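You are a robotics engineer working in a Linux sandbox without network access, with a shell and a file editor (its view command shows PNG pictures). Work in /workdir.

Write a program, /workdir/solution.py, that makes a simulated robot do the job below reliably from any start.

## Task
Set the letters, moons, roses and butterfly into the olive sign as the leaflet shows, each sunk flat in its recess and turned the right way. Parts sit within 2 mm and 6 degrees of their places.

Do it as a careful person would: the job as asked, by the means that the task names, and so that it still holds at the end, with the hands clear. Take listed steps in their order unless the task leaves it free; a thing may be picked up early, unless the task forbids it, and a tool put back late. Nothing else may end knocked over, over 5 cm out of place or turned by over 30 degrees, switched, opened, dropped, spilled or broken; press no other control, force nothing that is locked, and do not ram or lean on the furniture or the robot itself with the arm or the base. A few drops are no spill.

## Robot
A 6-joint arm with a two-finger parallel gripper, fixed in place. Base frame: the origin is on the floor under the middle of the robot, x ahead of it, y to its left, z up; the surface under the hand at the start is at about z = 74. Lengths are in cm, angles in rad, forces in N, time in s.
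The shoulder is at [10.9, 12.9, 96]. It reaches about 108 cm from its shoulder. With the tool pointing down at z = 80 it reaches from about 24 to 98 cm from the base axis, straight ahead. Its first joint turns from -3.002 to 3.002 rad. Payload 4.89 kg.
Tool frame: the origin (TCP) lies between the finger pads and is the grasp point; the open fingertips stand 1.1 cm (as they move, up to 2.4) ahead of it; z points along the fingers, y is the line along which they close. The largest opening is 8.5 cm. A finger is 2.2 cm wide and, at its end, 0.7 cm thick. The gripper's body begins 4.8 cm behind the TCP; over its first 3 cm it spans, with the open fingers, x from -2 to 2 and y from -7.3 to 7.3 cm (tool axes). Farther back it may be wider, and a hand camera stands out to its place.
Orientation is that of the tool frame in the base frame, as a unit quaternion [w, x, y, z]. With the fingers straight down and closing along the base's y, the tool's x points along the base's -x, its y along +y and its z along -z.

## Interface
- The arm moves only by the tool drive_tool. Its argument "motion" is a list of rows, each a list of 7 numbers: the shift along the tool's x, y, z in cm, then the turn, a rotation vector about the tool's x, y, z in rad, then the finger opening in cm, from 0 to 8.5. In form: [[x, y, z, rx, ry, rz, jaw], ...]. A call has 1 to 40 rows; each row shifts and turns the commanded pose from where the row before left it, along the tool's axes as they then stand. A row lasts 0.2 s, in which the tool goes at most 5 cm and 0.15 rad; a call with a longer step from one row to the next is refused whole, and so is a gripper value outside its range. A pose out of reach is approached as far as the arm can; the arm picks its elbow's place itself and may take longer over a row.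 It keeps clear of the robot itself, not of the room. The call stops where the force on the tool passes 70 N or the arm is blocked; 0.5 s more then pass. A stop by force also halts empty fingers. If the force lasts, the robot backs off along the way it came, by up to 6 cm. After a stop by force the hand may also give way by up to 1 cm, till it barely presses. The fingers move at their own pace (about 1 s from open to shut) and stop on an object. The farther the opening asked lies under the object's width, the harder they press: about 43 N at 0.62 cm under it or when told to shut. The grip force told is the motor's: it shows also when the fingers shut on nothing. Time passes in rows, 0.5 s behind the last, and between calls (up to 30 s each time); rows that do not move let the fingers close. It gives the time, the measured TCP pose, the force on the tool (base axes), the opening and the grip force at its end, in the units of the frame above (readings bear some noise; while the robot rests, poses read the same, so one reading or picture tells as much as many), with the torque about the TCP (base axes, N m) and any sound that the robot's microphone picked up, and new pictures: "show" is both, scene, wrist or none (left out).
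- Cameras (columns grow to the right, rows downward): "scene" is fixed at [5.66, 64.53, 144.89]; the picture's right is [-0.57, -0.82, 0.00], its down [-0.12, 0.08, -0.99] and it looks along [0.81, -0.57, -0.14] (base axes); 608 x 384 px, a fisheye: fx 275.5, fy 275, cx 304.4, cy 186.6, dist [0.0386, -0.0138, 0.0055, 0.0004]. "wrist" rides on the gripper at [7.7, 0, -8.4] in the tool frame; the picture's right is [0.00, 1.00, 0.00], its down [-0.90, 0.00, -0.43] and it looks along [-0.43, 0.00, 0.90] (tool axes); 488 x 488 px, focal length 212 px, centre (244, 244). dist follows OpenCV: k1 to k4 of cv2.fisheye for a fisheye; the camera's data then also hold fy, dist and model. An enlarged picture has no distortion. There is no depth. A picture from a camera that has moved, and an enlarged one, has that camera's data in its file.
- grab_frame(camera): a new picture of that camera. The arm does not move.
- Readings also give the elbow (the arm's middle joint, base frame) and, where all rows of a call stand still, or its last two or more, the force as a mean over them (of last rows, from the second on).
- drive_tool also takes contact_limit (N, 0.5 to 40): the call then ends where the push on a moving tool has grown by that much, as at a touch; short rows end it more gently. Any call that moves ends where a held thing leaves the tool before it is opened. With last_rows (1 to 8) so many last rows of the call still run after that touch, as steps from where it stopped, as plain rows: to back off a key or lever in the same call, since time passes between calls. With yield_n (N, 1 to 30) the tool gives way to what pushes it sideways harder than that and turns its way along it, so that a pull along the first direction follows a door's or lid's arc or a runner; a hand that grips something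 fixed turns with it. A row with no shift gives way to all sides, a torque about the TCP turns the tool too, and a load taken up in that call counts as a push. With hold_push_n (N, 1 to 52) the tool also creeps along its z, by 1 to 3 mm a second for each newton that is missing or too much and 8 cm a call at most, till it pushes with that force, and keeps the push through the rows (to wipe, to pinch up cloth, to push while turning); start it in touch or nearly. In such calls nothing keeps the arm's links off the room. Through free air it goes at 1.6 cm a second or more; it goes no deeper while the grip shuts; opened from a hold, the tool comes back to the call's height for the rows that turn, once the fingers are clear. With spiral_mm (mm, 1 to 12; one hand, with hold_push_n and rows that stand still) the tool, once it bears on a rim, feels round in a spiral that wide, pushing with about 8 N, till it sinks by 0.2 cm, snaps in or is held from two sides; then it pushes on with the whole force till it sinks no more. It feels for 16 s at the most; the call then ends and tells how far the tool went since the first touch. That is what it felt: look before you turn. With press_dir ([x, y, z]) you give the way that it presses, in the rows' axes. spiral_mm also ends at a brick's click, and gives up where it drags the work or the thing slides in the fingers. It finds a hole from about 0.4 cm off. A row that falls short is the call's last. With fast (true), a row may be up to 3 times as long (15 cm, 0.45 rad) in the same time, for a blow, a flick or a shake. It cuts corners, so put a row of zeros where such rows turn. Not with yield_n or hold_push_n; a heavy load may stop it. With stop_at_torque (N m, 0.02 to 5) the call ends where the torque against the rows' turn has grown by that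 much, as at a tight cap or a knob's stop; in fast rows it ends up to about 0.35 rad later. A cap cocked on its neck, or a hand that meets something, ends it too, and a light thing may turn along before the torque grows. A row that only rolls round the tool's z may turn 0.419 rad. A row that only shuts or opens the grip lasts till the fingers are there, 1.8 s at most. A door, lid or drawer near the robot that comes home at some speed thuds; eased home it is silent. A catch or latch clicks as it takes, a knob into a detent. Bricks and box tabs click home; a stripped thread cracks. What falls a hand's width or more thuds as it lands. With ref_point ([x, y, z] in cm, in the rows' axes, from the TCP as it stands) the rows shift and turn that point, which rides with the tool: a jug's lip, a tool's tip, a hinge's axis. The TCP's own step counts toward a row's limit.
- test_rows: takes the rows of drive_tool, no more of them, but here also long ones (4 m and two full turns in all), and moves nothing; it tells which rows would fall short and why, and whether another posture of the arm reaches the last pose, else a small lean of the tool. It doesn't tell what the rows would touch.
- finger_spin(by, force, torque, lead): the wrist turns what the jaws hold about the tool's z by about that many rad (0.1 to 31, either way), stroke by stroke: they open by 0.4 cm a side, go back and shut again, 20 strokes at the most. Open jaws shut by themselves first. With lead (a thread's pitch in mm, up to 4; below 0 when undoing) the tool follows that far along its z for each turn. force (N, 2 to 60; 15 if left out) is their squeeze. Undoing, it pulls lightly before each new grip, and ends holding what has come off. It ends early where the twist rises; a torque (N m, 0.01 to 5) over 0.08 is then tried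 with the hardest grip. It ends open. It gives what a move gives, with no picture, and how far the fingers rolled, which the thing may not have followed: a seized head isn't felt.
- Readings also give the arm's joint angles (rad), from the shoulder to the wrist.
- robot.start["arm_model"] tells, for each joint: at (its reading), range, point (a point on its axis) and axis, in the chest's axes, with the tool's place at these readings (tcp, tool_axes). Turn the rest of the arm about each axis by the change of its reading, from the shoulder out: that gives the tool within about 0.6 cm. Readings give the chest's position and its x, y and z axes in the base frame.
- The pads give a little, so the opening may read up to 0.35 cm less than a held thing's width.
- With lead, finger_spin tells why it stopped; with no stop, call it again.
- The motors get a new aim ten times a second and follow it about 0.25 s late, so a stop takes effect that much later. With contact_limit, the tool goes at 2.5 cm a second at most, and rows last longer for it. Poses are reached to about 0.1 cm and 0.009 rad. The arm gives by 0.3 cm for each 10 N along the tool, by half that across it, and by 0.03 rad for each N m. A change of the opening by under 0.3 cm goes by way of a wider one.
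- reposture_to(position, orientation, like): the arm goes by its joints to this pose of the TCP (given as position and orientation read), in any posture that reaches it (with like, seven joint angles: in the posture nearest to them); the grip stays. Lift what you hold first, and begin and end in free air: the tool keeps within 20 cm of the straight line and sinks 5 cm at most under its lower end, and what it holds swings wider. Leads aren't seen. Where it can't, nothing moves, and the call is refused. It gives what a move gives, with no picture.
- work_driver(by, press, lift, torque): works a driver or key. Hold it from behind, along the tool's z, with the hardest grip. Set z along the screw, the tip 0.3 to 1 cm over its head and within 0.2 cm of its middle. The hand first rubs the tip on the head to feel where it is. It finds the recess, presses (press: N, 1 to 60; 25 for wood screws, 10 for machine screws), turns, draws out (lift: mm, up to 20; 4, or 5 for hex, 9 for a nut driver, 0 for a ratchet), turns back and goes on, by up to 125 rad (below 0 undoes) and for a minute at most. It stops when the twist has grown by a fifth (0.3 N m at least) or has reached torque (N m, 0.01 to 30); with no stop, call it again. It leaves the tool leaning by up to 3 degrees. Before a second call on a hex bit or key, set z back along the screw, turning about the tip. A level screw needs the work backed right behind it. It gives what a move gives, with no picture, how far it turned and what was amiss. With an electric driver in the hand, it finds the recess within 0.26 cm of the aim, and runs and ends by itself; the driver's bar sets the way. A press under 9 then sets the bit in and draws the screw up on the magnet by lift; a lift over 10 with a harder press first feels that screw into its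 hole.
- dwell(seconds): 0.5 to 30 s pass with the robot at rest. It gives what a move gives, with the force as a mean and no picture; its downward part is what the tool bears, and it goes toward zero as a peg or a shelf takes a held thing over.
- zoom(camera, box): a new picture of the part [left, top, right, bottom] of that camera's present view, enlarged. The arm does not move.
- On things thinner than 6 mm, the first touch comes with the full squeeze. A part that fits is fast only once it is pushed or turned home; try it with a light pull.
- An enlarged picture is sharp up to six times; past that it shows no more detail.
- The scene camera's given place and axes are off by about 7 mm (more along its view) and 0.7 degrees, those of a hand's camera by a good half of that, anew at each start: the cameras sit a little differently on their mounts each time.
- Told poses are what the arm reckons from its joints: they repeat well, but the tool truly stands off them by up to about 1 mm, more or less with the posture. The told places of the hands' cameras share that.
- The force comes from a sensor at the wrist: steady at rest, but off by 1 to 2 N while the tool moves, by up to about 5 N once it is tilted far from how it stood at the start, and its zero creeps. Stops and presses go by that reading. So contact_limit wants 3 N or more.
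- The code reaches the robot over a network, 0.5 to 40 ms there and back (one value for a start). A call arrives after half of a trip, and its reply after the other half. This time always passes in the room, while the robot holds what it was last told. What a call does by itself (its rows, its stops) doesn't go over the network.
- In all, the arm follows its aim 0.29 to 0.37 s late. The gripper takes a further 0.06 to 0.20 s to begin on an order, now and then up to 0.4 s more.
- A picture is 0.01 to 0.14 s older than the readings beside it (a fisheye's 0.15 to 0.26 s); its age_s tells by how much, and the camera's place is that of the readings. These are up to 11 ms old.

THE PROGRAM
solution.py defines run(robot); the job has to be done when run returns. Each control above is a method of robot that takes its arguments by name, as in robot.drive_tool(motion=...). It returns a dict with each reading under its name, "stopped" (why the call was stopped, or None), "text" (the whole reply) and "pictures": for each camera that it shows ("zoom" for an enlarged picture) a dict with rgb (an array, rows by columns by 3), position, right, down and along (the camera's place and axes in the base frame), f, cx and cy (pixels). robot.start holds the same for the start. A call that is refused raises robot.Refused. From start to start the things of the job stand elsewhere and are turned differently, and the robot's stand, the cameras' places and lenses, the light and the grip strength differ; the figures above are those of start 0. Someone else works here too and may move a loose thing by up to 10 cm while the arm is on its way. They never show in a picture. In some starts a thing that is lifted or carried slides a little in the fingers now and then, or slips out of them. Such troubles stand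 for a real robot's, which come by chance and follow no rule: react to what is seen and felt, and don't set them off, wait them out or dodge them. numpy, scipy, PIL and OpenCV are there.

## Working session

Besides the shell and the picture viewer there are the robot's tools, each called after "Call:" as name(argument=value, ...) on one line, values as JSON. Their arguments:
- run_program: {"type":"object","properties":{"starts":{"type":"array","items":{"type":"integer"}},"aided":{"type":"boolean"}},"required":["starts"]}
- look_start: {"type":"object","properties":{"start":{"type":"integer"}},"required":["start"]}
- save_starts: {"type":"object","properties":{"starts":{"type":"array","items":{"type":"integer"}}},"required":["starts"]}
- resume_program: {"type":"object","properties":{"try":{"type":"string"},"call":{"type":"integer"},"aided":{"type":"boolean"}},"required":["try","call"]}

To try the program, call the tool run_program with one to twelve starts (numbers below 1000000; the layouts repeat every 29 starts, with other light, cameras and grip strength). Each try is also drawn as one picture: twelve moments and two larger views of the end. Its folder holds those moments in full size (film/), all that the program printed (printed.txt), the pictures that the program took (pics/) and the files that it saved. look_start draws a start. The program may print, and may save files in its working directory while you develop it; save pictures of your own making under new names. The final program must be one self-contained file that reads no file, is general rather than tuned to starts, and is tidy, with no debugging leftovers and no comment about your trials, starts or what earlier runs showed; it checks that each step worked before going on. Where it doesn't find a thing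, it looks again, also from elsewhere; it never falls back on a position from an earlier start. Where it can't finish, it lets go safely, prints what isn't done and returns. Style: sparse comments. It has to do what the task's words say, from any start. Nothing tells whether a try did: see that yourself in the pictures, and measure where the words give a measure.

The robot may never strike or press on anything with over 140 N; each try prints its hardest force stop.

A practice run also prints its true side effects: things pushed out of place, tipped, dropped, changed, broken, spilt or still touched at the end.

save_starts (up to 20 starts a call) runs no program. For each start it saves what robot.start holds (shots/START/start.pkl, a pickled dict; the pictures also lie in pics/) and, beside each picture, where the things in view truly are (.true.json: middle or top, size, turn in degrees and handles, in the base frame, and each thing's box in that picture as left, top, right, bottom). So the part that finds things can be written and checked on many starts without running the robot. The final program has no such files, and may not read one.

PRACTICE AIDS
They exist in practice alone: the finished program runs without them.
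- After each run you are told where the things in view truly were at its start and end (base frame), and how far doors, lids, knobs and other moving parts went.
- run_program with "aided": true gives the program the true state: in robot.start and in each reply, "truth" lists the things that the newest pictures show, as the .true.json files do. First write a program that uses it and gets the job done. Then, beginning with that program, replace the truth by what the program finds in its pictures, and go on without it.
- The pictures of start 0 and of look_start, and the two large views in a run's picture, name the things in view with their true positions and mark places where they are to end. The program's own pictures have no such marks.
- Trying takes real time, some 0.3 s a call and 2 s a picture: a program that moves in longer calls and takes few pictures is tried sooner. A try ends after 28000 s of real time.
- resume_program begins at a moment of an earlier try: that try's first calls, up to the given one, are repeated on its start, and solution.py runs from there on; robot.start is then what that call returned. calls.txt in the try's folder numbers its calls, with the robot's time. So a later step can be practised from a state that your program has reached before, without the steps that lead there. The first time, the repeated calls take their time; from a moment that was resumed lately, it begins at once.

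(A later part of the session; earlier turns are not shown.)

View /workdir/dev/m1.png

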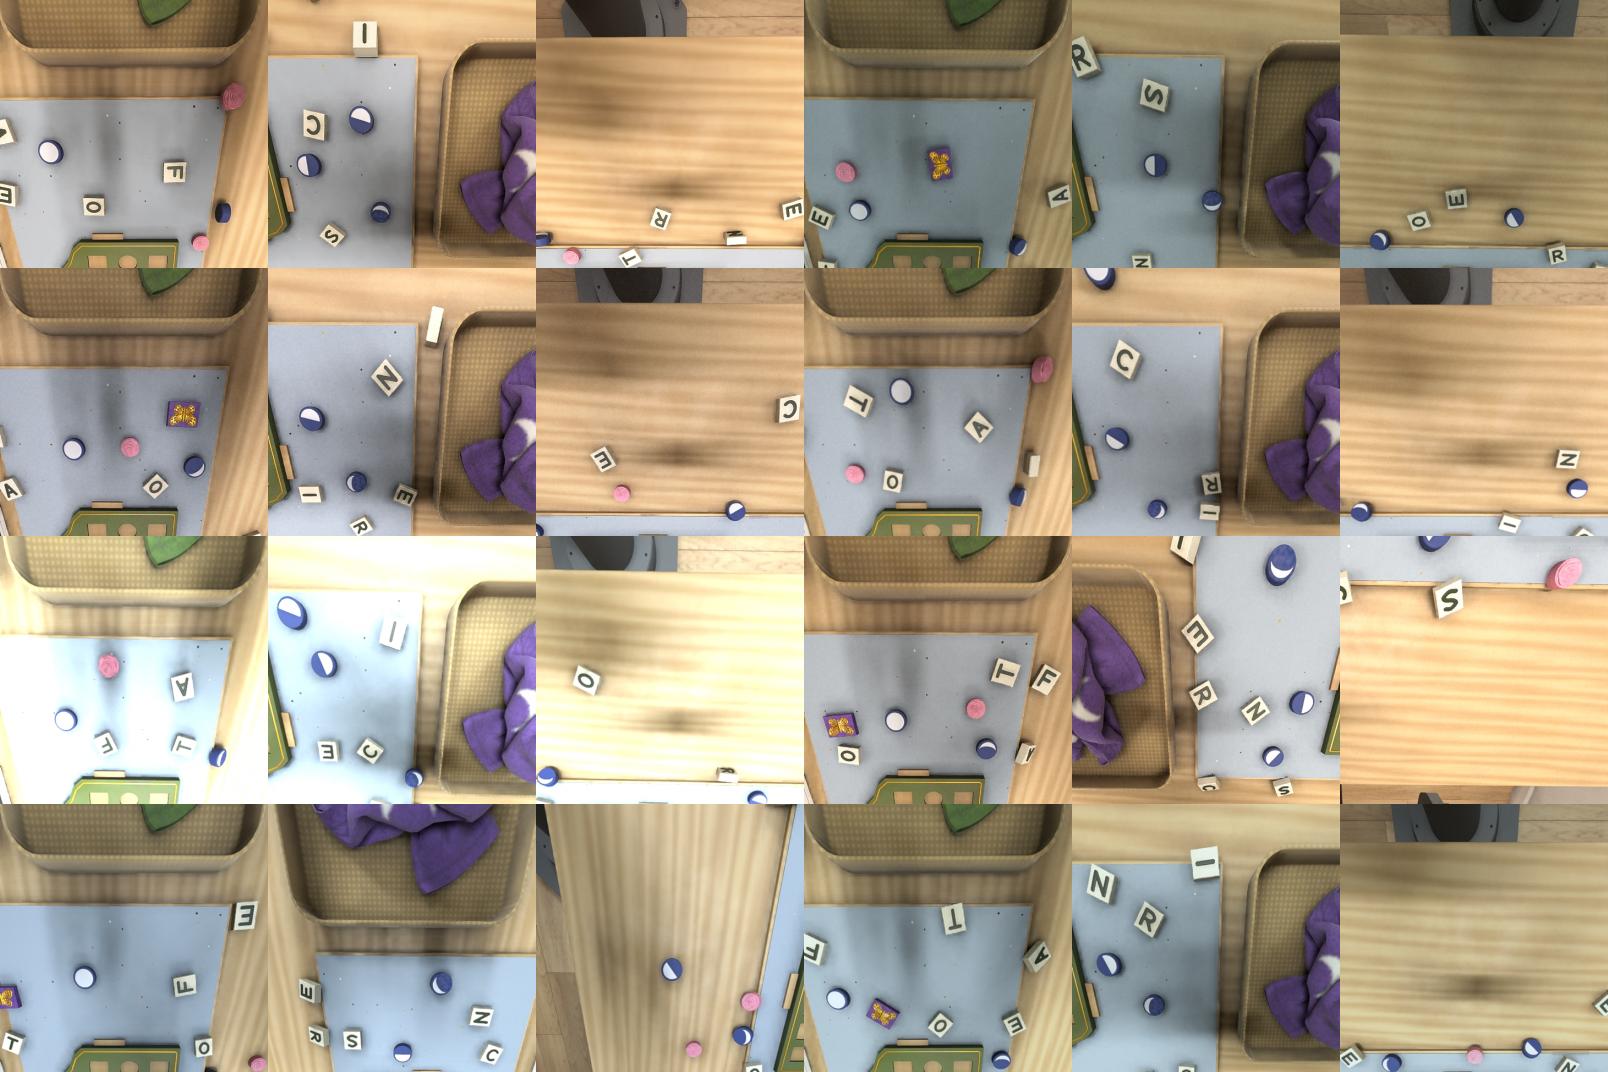

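```bash
cd /workdir; ls; ls dev dev/src; wc -l dev/src/*; cat dev/build.sh
```

```text
dev
pics
runs
shots
solution.py
start0
dev:
base.py
build.sh
cal0.npy
collect.py
ds.py
findsign.py
furn.py
m1.png
m2.png
mont.py
signfit.py
signs.pkl
src
t1.py
t2.py
truth.py
vt.py

dev/src:
a_geom.py
b_bench.py
c_arm.py
d_view.py
e_shapes.py
f_sign.py
k_eye.py
  130 dev/src/a_geom.py
   27 dev/src/b_bench.py
  154 dev/src/c_arm.py
   67 dev/src/d_view.py
    8 dev/src/e_shapes.py
   82 dev/src/f_sign.py
   97 dev/src/k_eye.py
  565 total
#!/bin/bash
cd /workdir; cat dev/src/[a-z]_*.py "$@" > solution.py
```

```bash
cd /workdir; cat dev/src/a_geom.py dev/src/b_bench.py dev/src/c_arm.py
```

```text
"""Sets the butterfly, roses, letters and moons into the olive sign, in the leaflet's order.

Lengths are in cm. Poses are 4 x 4 matrices in the bench frame: its origin lies on the sign's face
at the middle moon, x runs the way the text reads, y toward the leaflet and z up.
"""
import cv2
import numpy as np
from scipy.spatial.transform import Rotation

TABLE, MAT, FLOOR = -2.5, -1.4, -0.4
SIGN_HEIGHT = 76.5
UP = np.array([0.0, 0.0, 1.0])
DOWN = np.diag([-1.0, 1.0, -1.0])
DEG = np.pi / 180


def unit(v):
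    return v / (np.linalg.norm(v, axis=-1, keepdims=True) + 1e-12)


def rot(vector):
    vector = np.asarray(vector, float)
    return Rotation.from_rotvec(vector.reshape(-1, 3)).as_matrix().reshape(vector.shape + (3,))


def rot_z(angle):
    return rot(np.multiply.outer(angle, UP))


def rotvec(R):
    return Rotation.from_matrix(R).as_rotvec()


def pose(p=(0, 0, 0), R=np.eye(3)):
    p = np.asarray(p, float)
    T = np.zeros(np.broadcast_shapes(p.shape[:-1], R.shape[:-2]) + (4, 4))
    T[..., :3, :3], T[..., :3, 3], T[..., 3, 3] = R, p, 1
    return T


def inv(T):
    R = np.swapaxes(T[..., :3, :3], -1, -2)
    return pose(-(R @ T[..., :3, 3:])[..., 0], R)


def apply(T, points):
    return points @ np.swapaxes(T[..., :3, :3], -1, -2) + T[..., None, :3, 3]


def shifted(T, by):
    return pose(T[..., :3, 3] + by, T[..., :3, :3])


def nudged(T, step):
    """T moved by step[:3] and turned about its own origin by step[3:]."""
    return pose(T[:3, 3] + step[..., :3], rot(step[..., 3:]) @ T[:3, :3])


def wrap(angle, period=2 * np.pi):
    return (angle + period / 2) % period - period / 2


def tilt(T):
    return np.arccos(np.clip(T[..., 2, 2], -1, 1))


def turn_onto(a, b):
    """Rotation vector of the least turn that takes direction a to direction b."""
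    axis = np.cross(a, b)
    return unit(axis) * np.arctan2(np.linalg.norm(axis, axis=-1), np.sum(a * b, -1))[..., None]


def grid(*axes):
    return np.stack(np.meshgrid(*axes, indexing="ij"), -1).reshape(-1, len(axes)).astype(float)


def circle(radius, n, start=0.0):
    a = start + np.arange(n) * 2 * np.pi / n
    return radius * np.c_[np.cos(a), np.sin(a)]


def rectangle(x0, x1, y0, y1):
    return np.array([(x0, y0), (x1, y0), (x1, y1), (x0, y1)], float)


def at_height(xy, z):
    xy = np.asarray(xy, float)
    return np.concatenate([xy, np.full(xy.shape[:-1] + (1,), z)], -1)


def along_outline(corners, spacing, inset=0.0):
    """Points on a closed counter-clockwise outline, with their outward normals."""
    points, normals = [], []
    for a, b in zip(corners, np.roll(corners, -1, 0)):
        length, d = np.linalg.norm(b - a), unit(b - a)
        n = max(1, int(round(length / spacing)))
        for s in inset + (np.arange(n) + 0.5) / n * (length - 2 * inset):
            points.append(a + s * d)
            normals.append((d[1], -d[0]))
    return np.array(points), np.array(normals)


def prism(corners, low, high):
    """A convex solid as rows [normal, offset]: normal . p + offset is negative inside."""
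    points, normals = along_outline(corners, np.inf)
    sides = np.c_[at_height(normals, 0), -np.sum(points * normals, 1)]
    return np.vstack([sides, [0, 0, 1, -high], [0, 0, -1, low]])


def distance(solid, points):
    return np.tensordot(solid[:, :3], points, (1, -1)).__iadd__(
        solid[:, 3].reshape((-1,) + (1,) * (points.ndim - 1))).max(0)


def least_squares(misfit, spread, scale, centre=0.0, rounds=4):
    """Robust Gauss-Newton fit; misfit maps rows of parameters to rows of residuals.

    The parameters are held near centre by a prior with the standard deviations in spread.
    """
    spread = np.asarray(spread, float)
    x = np.zeros(len(spread))
    for _ in range(rounds):
        r = misfit(x + np.vstack([0 * x, 1e-4 * np.eye(len(x))]))
        J = (r[1:] - r[0]) / 1e-4
        w = 1 / (scale ** 2 + r[0] ** 2)
        x = x - np.linalg.solve((J * w) @ J.T + np.diag(spread ** -2),
                                (J * w) @ r[0] + (x - centre) / spread ** 2)
    return x


# ---------------------------------------------------------------- the bench

HALF_SIGN = np.array([(13.6, -8.0), (13.6, 7.6), (11.8, 9.6), (7.4, 12.1), (0.0, 14.9)])
SIGN = np.vstack([HALF_SIGN, HALF_SIGN[-2::-1] * (-1, 1)])
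BASKET = np.array([(36.2, -11.5), (38.2, -13.5), (65, -13.5), (65, 10.6), (38.2, 10.6), (36.2, 8.6)])
CLOTH = rectangle(40, 62, -11, 9)
SHIRT = rectangle(36.8, 57, 14, 36)
MAT_OUTLINE = rectangle(-33.1, 33.1, -13.2, 18.2)


def mirrored(corners):
    return corners[::-1] * (-1, 1)


GROUND = [np.array([[0, 0, 1, -TABLE]]), prism(MAT_OUTLINE, -9, MAT), prism(SIGN, -9, 0),
          prism(rectangle(-14.9, 14.9, 0.5, 6.3), -9, -0.4), prism(rectangle(-2.7, 2.7, -9.3, 16.1), -9, -0.4)]
FURNITURE = [prism(BASKET, -9, 3.6), prism(mirrored(BASKET), -9, 3.6), prism(SHIRT, -9, 1),
             prism(CLOTH, -9, 6), prism(mirrored(CLOTH), -9, 6),
             np.vstack([prism(rectangle(-21.2, 21.2, 21, 45), -9, 24.5), [0, -0.857, 0.515, 19.1]]),
             prism(rectangle(-200, 200, 41, 99), -99, 200), prism(rectangle(67, 99, -200, 200), -99, 200),
             prism(rectangle(-200, 200, 17, 99), 52, 200)]


def nearest(solids, points):
    return np.min([distance(s, points) for s in solids], 0) if solids else np.full(points.shape[:-1], 99.0)


# ---------------------------------------------------------------- the arm

def fingertip(gap):
    """How far the fingertips stand ahead of the TCP."""
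    return np.interp(gap, [0, 1.3, 2.6, 3.6, 4.5, 6, 8.5], [2.4, 2.42, 2.38, 2.3, 2.18, 1.89, 1.09])


def finger_points(gap):
    side = grid(np.linspace(-1.1, 1.1, 7), gap / 2 + np.array([0, 0.75]),
                fingertip(gap) - np.array([0, 0.45, 0.9, 1.4, 1.9]))
    return np.vstack([side, side * (1, -1, 1)])


def hand_balls(gap):
    """Rows [x, y, z, radius] that cover the hand behind its fingertips."""
    h, tip = gap / 2, fingertip(gap)
    side = [(x, h + y, tip - z, r) for x in (-0.6, 0.6)
            for y, z, r in ((0.7, 2.5, 0.75), (1.0, 3.6, 1.0), (1.7, 4.8, 1.3), (2.3, 6.2, 1.4))]
    side += [(0, 3 + 0.55 * h, -6.6, 2.1), (0, 2, -6.8, 2.1), (0, 2.6, -10, 3.8), (8, 1, -9.6, 2.8)]
    side = np.array(side)
    return np.vstack([side, side * (1, -1, 1, 1), (5, 0, -12, 2.8), (0, 0, -14, 4.5), (0, 0, -18.5, 4.7)])


def tool_axes(yaw, lean):
    return rot(lean) @ rot_z(yaw) @ DOWN


class Arm:
    def __init__(self, robot):
        self.robot = robot
        self.bench = pose((0, 0, SIGN_HEIGHT))
        self.reading = robot.start
        self.aim = self.told()
        self.gap = min(8.5, robot.start["finger_gap"])
        model = robot.start["arm_model"]
        at = np.array(model["point"]) + robot.start["chest position"]
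        side, fifth = np.array(model["axis"])[[1, 5]]
        centre = at[5] + fifth * (fifth @ (at[6] - at[5]))
        self.shoulder = np.array([*at[0, :2], at[1, 2]])
        self.offset = side @ (centre - at[0])
        self.span = sum(np.linalg.norm(np.cross(side, b - a)) for a, b in ((at[1], at[3]), (at[3], at[4])))
        self.wrist = np.linalg.norm(centre - at[5])
        self.hand = np.linalg.norm(np.array(model["tcp"]) + robot.start["chest position"] - centre)
        self.roll_limit = model["range"][6][1]

    def told(self):
        w, x, y, z = self.reading["orientation"]
        return pose(self.reading["position"], Rotation.from_quat([x, y, z, w]).as_matrix())

    @property
    def tool(self):
        return inv(self.bench) @ self.told()

    @property
    def base(self):
        return apply(inv(self.bench), self.shoulder[None])[0]

    def posture(self, T):
        """Spare reach (negative: out of reach), unwound yaw and link centres for tool poses T."""
        z, base = T[..., :3, 2], self.base
        centre = T[..., :3, 3] - self.hand * z
        d = centre - base
        rho = np.maximum(np.hypot(d[..., 0], d[..., 1]), self.offset + 1e-3)
        ahead = np.arctan2(-base[1], -base[0]) if np.hypot(*base[:2]) > 20 else 0.0
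        pan = ahead + wrap(np.arctan2(d[..., 1], d[..., 0]) - ahead) - np.arcsin(self.offset / rho)
        side = np.stack([-np.sin(pan), np.cos(pan), 0 * pan], -1)
        fifth = unit(np.cross(z, side))
        zero = np.cross(fifth, z)
        roll = np.arctan2(np.sum(np.cross(zero, T[..., :3, 1]) * z, -1), np.sum(zero * T[..., :3, 1], -1))
        knuckle = centre - self.wrist * fifth
        forearm = knuckle - self.offset * side
        outward = np.sum((forearm - base) * np.cross(side, UP), -1)
        spare = np.minimum(self.span - np.linalg.norm(forearm - base, axis=-1), outward - 14)
        spare = np.minimum(spare, 20 * (self.roll_limit - np.abs(roll)))
        return spare, pan - roll, np.stack([centre, knuckle, forearm], -2)

    def room(self, T, gap, others=(), held=None):
        """Least clearance of the fingers and of the rest of the arm at tool poses T."""
        balls = hand_balls(gap)
        centres = np.concatenate([apply(T, balls[:, :3]), self.posture(T)[2]], -2)
        bulk = nearest([*GROUND, *FURNITURE, *others], centres) - np.r_[balls[:, 3], 6.2, 6.2, 6.2]
        tips = apply(T, finger_points(gap) if held is None else np.vstack([finger_points(gap), held]))
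        return (nearest(GROUND, tips).min(-1), nearest([*FURNITURE, *others], tips).min(-1), bulk.min(-1))

    def line(self, a, b, step=4.6):
        """Poses from a to b that keep the last joint within its range."""
        ends = []
        for T in (a, b):
            lean = turn_onto(-UP, T[:3, 2])
            R, near = rot(-lean) @ T[:3, :3] @ DOWN, self.posture(T)[1]
            ends.append(np.r_[T[:3, 3], near + wrap(np.arctan2(R[1, 0], R[0, 0]) - near), lean])
        d = ends[1] - ends[0]
        n = int(max(np.linalg.norm(d[:3]) / step, (abs(d[3]) + np.linalg.norm(d[4:])) / 0.14)) + 1
        s = ends[0] + np.outer(np.arange(1, n + 1) / n, d)
        return pose(s[:, :3], tool_axes(s[:, 3], s[:, 4:]))

    def path(self, stops, step=4.6):
        stops = [inv(self.bench) @ self.aim, *stops]
        return np.concatenate([self.line(a, b, step) for a, b in zip(stops, stops[1:])])

    def follow(self, path, gap=None, rest=2, **options):
        """Drives through the poses; returns why it stopped early, or None."""
        self.gap = self.gap if gap is None else float(np.clip(gap, 0, 8.5))
        path = self.bench @ np.concatenate([path, *[path[-1:]] * rest])
        for first in range(0, len(path), 40):
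            piece = path[first:first + 40]
            steps = inv(np.concatenate([self.aim[None], piece[:-1]])) @ piece
            rows = np.c_[steps[:, :3, 3], rotvec(steps[:, :3, :3]), np.full(len(steps), self.gap)]
            self.reading = self.robot.drive_tool(motion=rows.round(6).tolist(), **options)
            before, self.aim = self.aim, piece[-1]
            error = inv(self.aim) @ self.told()
            askew = np.linalg.norm(rotvec(error[:3, :3])) > 1.2 * DEG
            if self.reading["stopped"] and "contact_limit" in options and not askew:
                way = unit(self.aim[:3, 3] - before[:3, 3])
                self.aim = shifted(self.aim, way * (way @ (self.told() - self.aim)[:3, 3]))
            elif self.reading["stopped"] or askew:
                self.aim = self.told()
            elif rest and np.linalg.norm(error[:3, 3]) > 0.15 and np.linalg.norm(self.reading["force"]) < 2.5:
                self.aim = pose(self.reading["position"], self.aim[:3, :3])
            if self.reading["stopped"]:
                return self.reading["stopped"]
        return None

    def move(self, *stops, gap=None, step=4.6, **options):
        return self.follow(self.path(stops, step), gap, **options)

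    def grip(self, gap):
        self.move(inv(self.bench) @ self.aim, gap=gap, rest=1)
        return self.reading["finger_gap"]

    def route(self, goal, gap, others=(), held=None, start=None):
        """Stops of a clear way to goal, or None."""
        start = inv(self.bench) @ self.aim if start is None else start

        def raised(T, height, pull):
            p = T[:3, 3] + pull * unit(at_height(self.base[:2] - T[:2, 3], 0))
            return pose([p[0], p[1], max(p[2], height)], T[:3, :3])

        ways = [[goal]]
        for pull in (0, 8, 16):
            for height in (7, 10, 14, 20):
                ways.append([raised(start, height, pull), raised(goal, height, pull), goal])
                ways.append([raised(start, height, pull), pose((0, -8, height + 3), start[:3, :3]),
                             pose((0, -8, height + 3), goal[:3, :3]), raised(goal, height, pull), goal])
        gap = max(gap, self.gap)
        need = np.minimum(np.min(self.room(np.array([start, goal]), gap, others, held), 1) - 0.1, (1.5, 1.2, 1.2))
        spare = min(0.3, self.posture(start)[0] - 0.1)
        for stops in ways:
            T = np.concatenate([self.line(a, b, 1.2) for a, b in zip([start, *stops], stops)])
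            if self.posture(T)[0].min() > spare and (np.min(self.room(T, gap, others, held), 1) > need).all():
                return stops
        return None
```

```bash
cd /workdir; cat dev/src/d_view.py dev/src/e_shapes.py dev/src/f_sign.py dev/src/k_eye.py dev/collect.py dev/ds.py dev/vt.py dev/mont.py
```

```text
# ---------------------------------------------------------------- pictures

class View:
    """A picture of the hand's camera, placed in the bench frame."""

    def __init__(self, picture, bench, correction):
        axes = np.stack([picture["right"], picture["down"], picture["along"]], 1)
        self.told = pose(picture["position"], Rotation.from_matrix(axes).as_matrix())
        self.pose = inv(bench) @ self.told @ correction
        self.f = picture["f"]
        self.centre = np.array([picture["cx"], picture["cy"]]) - 0.5
        self.rgb = picture["rgb"]
        self.size = np.array(self.rgb.shape[1::-1])
        self.log = np.log(cv2.GaussianBlur(self.rgb.astype(np.float32), (0, 0), 0.9) + 8)

    @property
    def eye(self):
        return self.pose[:3, 3]

    def project(self, points, camera=None):
        q = apply(inv(self.pose if camera is None else camera), points)
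        return q[..., :2] / np.maximum(q[..., 2:], 0.1) * self.f + self.centre

    def cast(self, pixels, z):
        rays = at_height((np.asarray(pixels) - self.centre) / self.f, 1) @ self.pose[:3, :3].T
        return self.eye + rays * (z - self.eye[2]) / np.minimum(rays[..., 2:], -1e-3)

    def scale(self, point):
        """Pixels to the cm at that point."""
        return self.f / ((point - self.eye) @ self.pose[:3, 2])

    def inside(self, pixels, border=0):
        return ((pixels >= border) & (pixels <= self.size - 1 - border)).all(-1)


def sample(image, pixels):
    flat = np.clip(pixels, -9, 9999).astype(np.float32).reshape(-1, 2)
    rows = np.zeros((len(flat) // 512 + 1, 512, 2), np.float32)
    rows.reshape(-1, 2)[:len(flat)] = flat
    values = cv2.remap(image, rows, None, cv2.INTER_LINEAR, borderMode=cv2.BORDER_REPLICATE)
    return values.reshape(-1, *image.shape[2:])[:len(flat)].reshape(pixels.shape[:-1] + image.shape[2:])


def find_edges(view, points, tangents, reach, strength):
    """Searches across edges whose inside lies to the left of their tangents, seen from the camera.

    strength rates every step of a profile of pixels that runs outward. Returns the edges' pixels,
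    their normals and their strengths.
    """
    at = view.project(points)
    along = unit(view.project(points + 0.01 * tangents) - at)
    normals = np.c_[-along[:, 1], along[:, 0]]
    half = max(3, int(np.ceil(reach * view.scale(points.mean(0)))))
    steps = np.arange(-half - 4, half + 5)
    pixels = at[:, None] + steps[:, None] * normals[:, None]
    rating = strength(pixels) * view.inside(pixels, 2)
    best = (rating * np.exp(-0.5 * (steps / half) ** 2))[:, 4:-4].argmax(1) + 4
    rows = np.arange(len(best))
    a, b, c = (rating[rows, best + k] for k in (-1, 0, 1))
    offset = steps[best] + np.clip(0.5 * (a - c) / np.minimum(a - 2 * b + c, -1e-6), -1, 1)
    return at + offset[:, None] * normals, normals, b


def fall(profiles, span=1):
    return np.roll(profiles, span, 1) - np.roll(profiles, -span, 1)


class Shape:
    def __init__(self, outline):
        self.outline = outline
        self.rim = along_outline(outline, 0.45, 0.2 if len(outline) == 4 else 0)
SHAPES={k:Shape(rectangle(-1.3,1.3,-1.5,1.5)) for k in 'FAERITONCS'}
SHAPES.update({k:Shape(circle(1.5,24)) for k in ('crescent','half','full')})
SHAPES.update(rose=Shape(circle(1.3,24)),butterfly=Shape(rectangle(-2,2,-1.5,1.5)))
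PLACES=[('butterfly',pose((0,10.2,0))),('rose',pose((-5.4,9.6,0))),('rose',pose((5.4,9.6,0)))]+[(k,pose(((i-2.5)*3.9,5,0))) for i,k in enumerate('FAERIE')]+[(k,pose(((i-2)*4.8,0,0))) for i,k in enumerate(('crescent','half','full','half','crescent'))]+[(k,pose(((i-2.5)*3.9,-5,0))) for i,k in enumerate('TONICS')]
# ---------------------------------------------------------------- the sign

def spot_sign(view):
    """Best match of the sign's pattern in a picture: its score and its pose."""
    green, yellow = view.log[..., 1] - view.log[..., 0], view.log[..., 1] - view.log[..., 2]
    light = view.log.max(2)
    warm = (light > np.median(light)) & (yellow - green > np.percentile(yellow - green, 60))
    olive = np.minimum(green - np.median(green[warm]) - 0.13, yellow - np.median(yellow[warm]) + 0.15)
    olive = np.clip(olive * 15, -1, 1).astype(np.float32)
    olive[(olive < 0) & (light < np.median(light[warm]) - 0.9)] = 0
    cell, n = 0.4, 91
    corner = view.cast((244, 200), 0)[:2] - 60
    ground = at_height(corner + cell * grid(range(300), range(300))[:, ::-1], 0)
    pixels = view.project(ground)
    plan = (sample(olive, pixels) * view.inside(pixels)).reshape(300, 300)
    xy = at_height(cell * (grid(range(n), range(n))[:, ::-1] - n // 2), 0)
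    edge = distance(prism(SIGN, -9, 9), xy)
    hollow = nearest([prism(SHAPES[kind].outline + place[:2, 3], -9, 9) for kind, place in PLACES], xy) < 0
    pattern = np.select([hollow, edge < 0, edge < 1.5], [-2, 1, -0.6]).reshape(n, n).astype(np.float32)
    best = (-1, None)
    for angle in range(0, 360, 3):
        turned = cv2.warpAffine(pattern, cv2.getRotationMatrix2D((n // 2, n // 2), -angle, 1), (n, n))
        _, score, _, where = cv2.minMaxLoc(cv2.matchTemplate(plan, turned, cv2.TM_CCORR))
        if score / np.abs(pattern).sum() > best[0]:
            centre = corner + cell * (np.array(where) + n // 2)
            best = score / np.abs(pattern).sum(), pose(at_height(centre, 0), rot_z(angle * DEG))
    return best


def recess_edges(view, reach, indices, blockers=()):
    """Matches the borders of the empty recesses' floors: their points, pixels and normals."""
    points, normals = [], []
    for kind, place in (PLACES[i] for i in indices):
        p, n = SHAPES[kind].rim
        points.append(p + place[:2, 3])
        normals.append(n)
    points, normals = at_height(np.vstack(points), 0), at_height(np.vstack(normals), 0)
    sight = view.eye - points
    slope = -np.sum(sight * normals, 1) / sight[:, 2]
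    # The floor is bounded by its own border, by the wall's top or by the chamfer's top.
    borders = np.array([(0.01, FLOOR), (0.035, -0.1), (0.135, 0.0)])
    out, z = borders[(borders[:, 0] + np.outer(slope, borders[:, 1] - FLOOR)).argmin(1)].T
    points = points + out[:, None] * normals + z[:, None] * UP
    keep = view.inside(view.project(points), 8)
    if len(blockers) and keep.any():
        rays = points[:, None] + unit(sight)[:, None] * np.arange(0.3, 9, 0.3)[:, None]
        keep &= nearest(list(blockers), rays).min(1) > 0.2
    if not keep.any():
        return np.zeros((0, 3)), np.zeros((0, 2)), np.zeros((0, 2))

    def strength(pixels):
        log = sample(view.log, pixels)
        return fall(log[..., 0]) * (fall(log[..., 0] - log[..., 1], 3) > 0.03)

    pixels, across, rating = find_edges(view, points[keep], np.cross(UP, normals[keep]), reach, strength)
    good = rating > 0.08
    return points[keep][good], pixels[good], across[good]


def calibrate(views, bench, correction, height=SIGN_HEIGHT):
    """Fits the sign's pose and the camera's place on the hand to views of the empty sign."""
    for reach in (0.9, 0.6, 0.3, 0.15, 0.1):
        for view in views:
            view.pose = inv(bench) @ view.told @ correction
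        found = [recess_edges(view, reach, range(len(PLACES))) for view in views]

        def moved(x):
            return (bench @ pose(x[..., :3], rot_z(x[..., 3])),
                    correction @ pose(x[..., 4:7], rot(x[..., 7:])))

        def misfit(x):
            frame, camera = moved(x)
            return np.hstack([np.sum((v.project(p, inv(frame) @ v.told @ camera) - q) * n, -1)
                              for v, (p, q, n) in zip(views, found)])

        centre = np.r_[0, 0, height - bench[2, 3], 0, -correction[:3, 3], -rotvec(correction[:3, :3])]
        x = least_squares(misfit, [2, 2, 0.02, 0.1, 0.4, 0.4, 0.4, 0.01, 0.01, 0.01], 0.3 + 3 * reach, centre)
        matched = np.sum(np.abs(misfit(x[None])) < 1) / len(views)
        bench, correction = moved(x)
    return bench, correction, matched / sum(len(SHAPES[kind].rim[0]) for kind, _ in PLACES)


# ---------------------------------------------------------------- looking

class Trouble(Exception):
    """A step did not work; the part is looked for and tried anew."""


class Eye:
    """The hand's camera: where to hold it, and what it then shows."""

    def __init__(self, robot, arm):
        self.robot, self.arm = robot, arm
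        self.correction = np.eye(4)
        self.wide = View(robot.start["pictures"]["wrist"], arm.bench, self.correction)
        self.told_mount = inv(arm.told()) @ self.wide.told

    @property
    def mount(self):
        return self.told_mount @ self.correction

    def whole(self):
        return View(self.robot.grab_frame(camera="wrist")["pictures"]["wrist"], self.arm.bench, self.correction)

    def zoom(self, target, radius):
        """An enlarged picture of the ground within radius of target."""
        pixels = self.wide.project(target + at_height(circle(radius, 12), 0), self.arm.tool @ self.mount)
        low, high = np.clip([pixels.min(0), pixels.max(0)], 0, self.wide.size)
        side = int(np.clip((high - low).max(), self.wide.size.min() / 6 + 1, self.wide.size.min()))
        left, top = np.clip((low + high - side) / 2, 0, self.wide.size - side).astype(int).tolist()
        reply = self.robot.zoom(camera="wrist", box=[left, top, left + side, top + side])
        view = View(reply["pictures"]["zoom"], self.arm.bench, self.correction)
        view.tool = view.pose @ inv(self.mount)
        return view

    def viewpoints(self, target, direction, away, radius, others):
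        """Tool poses that show target, clear of the fingers, from about that direction; best first."""
        free = max(30 * DEG - np.arctan(radius / away), 0)
        offsets = [a for a in np.arange(-21, 22, 7) * DEG if abs(a) <= free]
        yaw, lean, across, down = grid(np.arange(0, 360, 22.5 if free > 7 * DEG else 90) * DEG,
                                       np.arange(-12, 61, 12) * DEG, offsets, offsets).T
        R = rot_z(yaw) @ rot(np.outer(lean, (0, -1, 0))) @ DOWN
        rays = unit(np.c_[np.tan(across), np.tan(down - 20 * DEG), np.ones(len(R))]) @ self.mount[:3, :3].T
        sides = -(R @ rays[..., None])[..., 0]
        T = pose(target + away * sides - R @ self.mount[:3, 3], R)
        spare, unwound, _ = self.arm.posture(T)
        cost = (3 * np.arccos(np.clip(sides @ direction, -1, 1)) + 0.5 * (np.abs(lean) + np.abs(across))
                + 0.3 * np.abs(unwound - self.arm.posture(self.arm.tool)[1]))
        order = np.flatnonzero(spare > 1.5)
        sight = target + sides[order, None] * np.arange(1.5, away, 1.5)[:, None]
        order = order[np.argsort(cost[order] + 2 * (nearest(FURNITURE, sight).min(1) < 1.2))]
        for first in range(0, len(order), 40):
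            some = T[order[first:first + 40]]
            yield from some[np.min(self.arm.room(some, 8.5, others), 0) > 2]

    def look(self, target, direction=UP, away=19.0, radius=3.6, others=()):
        for T, _ in zip(self.viewpoints(target, direction, away, radius, others), range(6)):
            stops = self.arm.route(T, 8.5, others)
            if stops and not self.arm.move(*stops, gap=8.5):
                return self.zoom(target, radius)
        return None

    def find_sign(self):
        """Finds the sign, makes it the bench frame and calibrates the camera on it."""
        arm = self.arm
        start = arm.tool
        lookout = np.array([*start[:2, 3], max(start[2, 3], 33)])
        score, sign = spot_sign(self.wide)
        bench = arm.bench @ sign
        turns = [(-25, 0), (-25, 60), (-25, -60), (-10, 120), (-10, -120), (15, 0), (15, 60), (15, -60)]
        for lean, yaw in turns:
            if score > 0.45:
                break
            ahead = np.arctan2(*(lookout - arm.base)[1::-1])
            arm.move(pose(lookout, rot_z(ahead + yaw * DEG) @ rot((0, -lean * DEG, 0)) @ DOWN), gap=8.5)
            rating, sign = spot_sign(self.whole())
            if rating > score:
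                score, bench = rating, arm.bench @ sign
        if score < 0.25:
            return False
        arm.bench = bench
        views = []
        for x, y, yaw in ((0, 1, 0), (-7, 5, 90), (7, 5, 90), (0, 1, 180))[::1 if arm.tool[0, 3] < 0 else -1]:
            goal = pose((x, y, 14), rot_z(yaw * DEG) @ DOWN)
            arm.move(*(arm.route(goal, 8.5) or [goal]), gap=8.5)
            views.append(self.zoom(np.array([0, 2.5, 0]), 13))
        arm.bench, self.correction, matched = calibrate(views, arm.bench, self.correction)
        if matched < 0.4:
            return False
        band = pose((0, -2.5, fingertip(0)), rot_z(180 * DEG) @ DOWN)
        arm.move(shifted(band, 4 * UP), gap=0, rest=0)
        arm.move(shifted(band, 0.8 * UP), step=1.5)
        if arm.move(shifted(band, -0.8 * UP), step=0.1, rest=0, contact_limit=4):
            height = arm.told()[2, 3] - fingertip(0)
            arm.bench, self.correction, matched = calibrate(views, arm.bench, self.correction, height)
        arm.move(shifted(band, 6 * UP), step=3, rest=0)
        return True


import pickle,time
def run(robot):
    t0=time.time()
    arm=Arm(robot); eye=Eye(robot,arm)
    ok=eye.find_sign()
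    print('sign',ok,arm.bench[:3,3].round(2),np.round(np.arctan2(arm.bench[1,0],arm.bench[0,0])/DEG,2),eye.correction[:3,3].round(2),(rotvec(eye.correction[:3,:3])/DEG).round(2),arm.reading['t'])
    if not ok: return
    D=dict(bench=arm.bench,corr=eye.correction,mount=eye.mount,survey=[],close=[],truth=robot.start['truth'],start={k:v for k,v in robot.start.items() if k!='pictures'})
    pack=lambda v:dict(pose=v.pose,f=v.f,centre=v.centre,png=cv2.imencode('.png',v.rgb)[1],tool=v.tool)
    for x,y in ((25,-1),(25,24),(-3,20),(-31,24),(-31,-1),(-31,-26),(-3,-26),(25,-26),(-3,-1)):
        v=eye.look(np.array([x,y,-1.0]),UP,31,17)
        if v is None: print('no view',x,y); continue
        D['survey'].append(pack(v))
    n=0
    for t in robot.start['truth']:
        if t['tilt']>3 and n<2:
            n+=1
            p=apply(inv(arm.bench),np.array([t['centre']]))[0]; vs=[]
            for d in ((0,0,1),(0,-.7,1),(.6,.35,1),(-.6,.35,1))[:4 if t['tilt']>80 else 3]:
                v=eye.look(p,unit(np.array(d,float)))
                if v is not None: vs.append(pack(v))
            D['close'].append((t,vs))
    pickle.dump(D,open('data.pkl','wb'))
    print(arm.reading['t'],time.time()-t0)
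import sys,glob,pickle,time; sys.path.insert(0,'/workdir'); sys.path.insert(0,'/workdir/dev')
from solution import *
from mont import mont
def unpack(d):
    P=d['pose']; v=View(dict(position=P[:3,3],right=P[:3,0],down=P[:3,1],along=P[:3,2],f=d['f'],cx=d['centre'][0]+.5,cy=d['centre'][1]+.5,rgb=cv2.imdecode(d['png'],1)),np.eye(4),np.eye(4)); v.tool=d.get('tool'); return v
def data(s):
    D=pickle.load(open(sorted(glob.glob(f'/workdir/runs/0[01]*_start{s}/data.pkl'))[-1],'rb'))
    D['survey']=[unpack(v) for v in D['survey']]; D['close']=[(t,[unpack(v) for v in vs]) for t,vs in D['close']]
    return D
import json, cv2, numpy as np
from scipy.spatial.transform import Rotation as Rot
def load(path):
    c=json.load(open(path[:-4]+'.json'))
    for k in ('position','right','down','along'): c[k]=np.array(c[k],float)
    c['rgb']=cv2.imread(path)[...,::-1].copy()
    return c
class Cam:
    def __init__(s,c,d=np.zeros(6)):
        M=np.stack([c['right'],c['down'],c['along']],1); U,_,V=np.linalg.svd(M); M=U@V
        s.R=M@Rot.from_rotvec(d[3:]).as_matrix(); s.p=c['position']+M@d[:3]
        s.f=c['f']; s.c=np.array([c['cx'],c['cy']])-0.5; s.rgb=c['rgb']
    def proj(s,P):
        q=(np.asarray(P)-s.p)@s.R
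        return q[...,:2]/q[...,2:]*s.f+s.c
    def cast(s,uv,z):
        uv=np.asarray(uv,float)
        d=np.concatenate([(uv-s.c)/s.f,np.ones(uv.shape[:-1]+(1,))],-1)@s.R.T
        return s.p+d*((z-s.p[2])/d[...,2:])
    def ortho(s,o,ex,ey,w,h,res):
        X,Y=np.meshgrid((np.arange(w)-w/2+.5)*res,-(np.arange(h)-h/2+.5)*res)
        uv=s.proj(np.array(o)+X[...,None]*np.array(ex)+Y[...,None]*np.array(ey)).astype(np.float32)
        return cv2.remap(s.rgb,uv[...,0],uv[...,1],cv2.INTER_CUBIC)
def save(p,im): cv2.imwrite(p,im[...,::-1])
import sys, cv2, numpy as np
def mont(files,out,cols=3,scale=1.0):
    ims=[cv2.imread(f) if isinstance(f,str) else f for f in files]
    if scale!=1: ims=[cv2.resize(i,None,fx=scale,fy=scale,interpolation=cv2.INTER_AREA if scale<1 else cv2.INTER_CUBIC) for i in ims]
    h=max(i.shape[0] for i in ims); w=max(i.shape[1] for i in ims)
    rows=(len(ims)+cols-1)//cols
    M=np.zeros((rows*h,cols*w,3),np.uint8)
    for k,i in enumerate(ims):
        M[k//cols*h:k//cols*h+i.shape[0],k%cols*w:k%cols*w+i.shape[1]]=i
    cv2.imwrite(out,M)
if __name__=='__main__':
    mont(sys.argv[4:],sys.argv[1],int(sys.argv[2]),float(sys.argv[3]))
```

```bash
cd /workdir; ls runs; ls runs/005_start0/pics | head -60; python dev/mont.py dev/m1.png 5 0.7 $(ls runs/005_start0/pics/*zoom*.png | head -20); cat shots/0/pics/*wrist*.true.json | head -c 2500
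```

```text
002_start1
004_start0
005_start0
006_start0
007_start0
008_start0
009_start19
009_start24
010_start1
010_start11
010_start14
010_start15
010_start18
010_start22
010_start28
010_start8
000_scene.json
000_scene.png
000_wrist.json
000_wrist.png
002_zoom.json
002_zoom.png
004_zoom.json
004_zoom.png
007_zoom.json
007_zoom.png
009_zoom.json
009_zoom.png
011_zoom.json
011_zoom.png
014_zoom.json
014_zoom.png
016_zoom.json
016_zoom.png
019_zoom.json
019_zoom.png
021_zoom.json
021_zoom.png
024_zoom.json
024_zoom.png
026_zoom.json
026_zoom.png
028_zoom.json
028_zoom.png
031_zoom.json
031_zoom.png
033_zoom.json
033_zoom.png
035_zoom.json
035_zoom.png
038_zoom.json
038_zoom.png
040_zoom.json
040_zoom.png
042_zoom.json
042_zoom.png
045_zoom.json
045_zoom.png
047_zoom.json
047_zoom.png
049_zoom.json
049_zoom.png
052_zoom.json
052_zoom.png
054_zoom.json
054_zoom.png
056_zoom.json
056_zoom.png
058_zoom.json
058_zoom.png
061_zoom.json
061_zoom.png
063_zoom.json
063_zoom.png
065_zoom.json
065_zoom.png
{"time_s": 0.0, "things": [{"name": "letter f tile", "centre": [50.1, -13.6, 74.6], "size": [2.6, 3.0, 1.3], "yaw": -13.0, "tilt": 0, "foot_top_z": [74.0, 75.3], "box": [184, 146, 203, 165]}, {"name": "letter a tile", "centre": [78.0, -17.5, 75.7], "size": [2.6, 3.0, 1.3], "yaw": 108.0, "tilt": 0, "foot_top_z": [75.1, 76.4], "box": [180, 275, 197, 290]}, {"name": "letter e tile", "centre": [62.9, 40.8, 75.7], "size": [2.6, 3.0, 1.3], "yaw": 176.0, "tilt": 0, "foot_top_z": [75.1, 76.4], "box": [450, 214, 474, 229]}, {"name": "letter r tile", "centre": [51.0, 41.3, 74.6], "size": [2.6, 3.0, 1.3], "yaw": 82.0, "tilt": 0, "foot_top_z": [74.0, 75.3], "box": [473, 150, 488, 169]}, {"name": "letter i tile", "centre": [78.1, 30.3, 75.7], "size": [2.6, 3.0, 1.3], "yaw": -58.0, "tilt": 0,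 "foot_top_z": [75.1, 76.4], "box": [381, 274, 398, 290]}, {"name": "letter e tile", "centre": [67.3, -3.7, 75.7], "size": [2.6, 3.0, 1.3], "yaw": -161.0, "tilt": 0, "foot_top_z": [75.1, 76.4], "box": [238, 233, 256, 250]}, {"name": "letter t tile", "centre": [66.8, -20.3, 75.3], "size": [2.6, 3.0, 1.3], "yaw": -179.0, "tilt": 36, "foot_top_z": [73.9, 76.8], "box": [163, 231, 178, 247]}, {"name": "letter o tile", "centre": [80.0, -11.5, 75.7], "size": [2.6, 3.0, 1.3], "yaw": -31.0, "tilt": 0, "foot_top_z": [75.1, 76.4], "box": [206, 282, 223, 297]}, {"name": "letter n tile", "centre": [99.8, 40.4, 74.6], "size": [2.6, 3.0, 1.3], "yaw": -60.0, "tilt": 0, "foot_top_z": [74.0, 75.3], "box": [400, 336, 407, 347]}, {"name": "letter i tile", "centre": [86.0, 37.5, 75.7], "size": [2.6, 3.0, 1.3], "yaw": 16.0, "tilt": 0, "foot_top_z": [75.1, 76.4], "box": [401, 301, 417, 314]}, {"name": "letter c tile", "centre": [91.3, 48.2, 74.6], "size": [2.6, 3.0, 1.3], "yaw": -3.0, "tilt": 0, "foot_top_z": [74.0, 75.3], "box": [430, 315, 449, 325]}, {"name": "letter s tile", "centre": [56.9, 35.4, 75.7], "size": [2.6, 3.0, 1.3], "yaw": 87.0, "tilt": 0, "foot_top_z": [75.1, 76.4], "box": [436, 184, 460, 201]}, {"name": "crescent moon", "centre": [73.7, 37.6, 75.7], "size": [3.0, 3.0, 1.3], "yaw": -94.0, "tilt": 0, "foot_top_z": [75.1, 76.4], "box": [418, 259, 436, 273]}, {"name": "half moon", "centre": [53.4, 22.6, 75.2], "size": [3.0, 3.0, 1.3], "yaw": 146.0, "tilt": 29, "foot_top_z": [73.7, 76.8], "box": [376, 165, 395, 182]}, {"name": "full moon", "centre": [71.7, -13.1, 75.7], "size": [3.0, 3.0, 1.3], "yaw": 157.0, "tilt": 0, "foot_top_z": [75.1, 76.4], "box": [198, 252, 212, 267]}, {"name": "half m
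```

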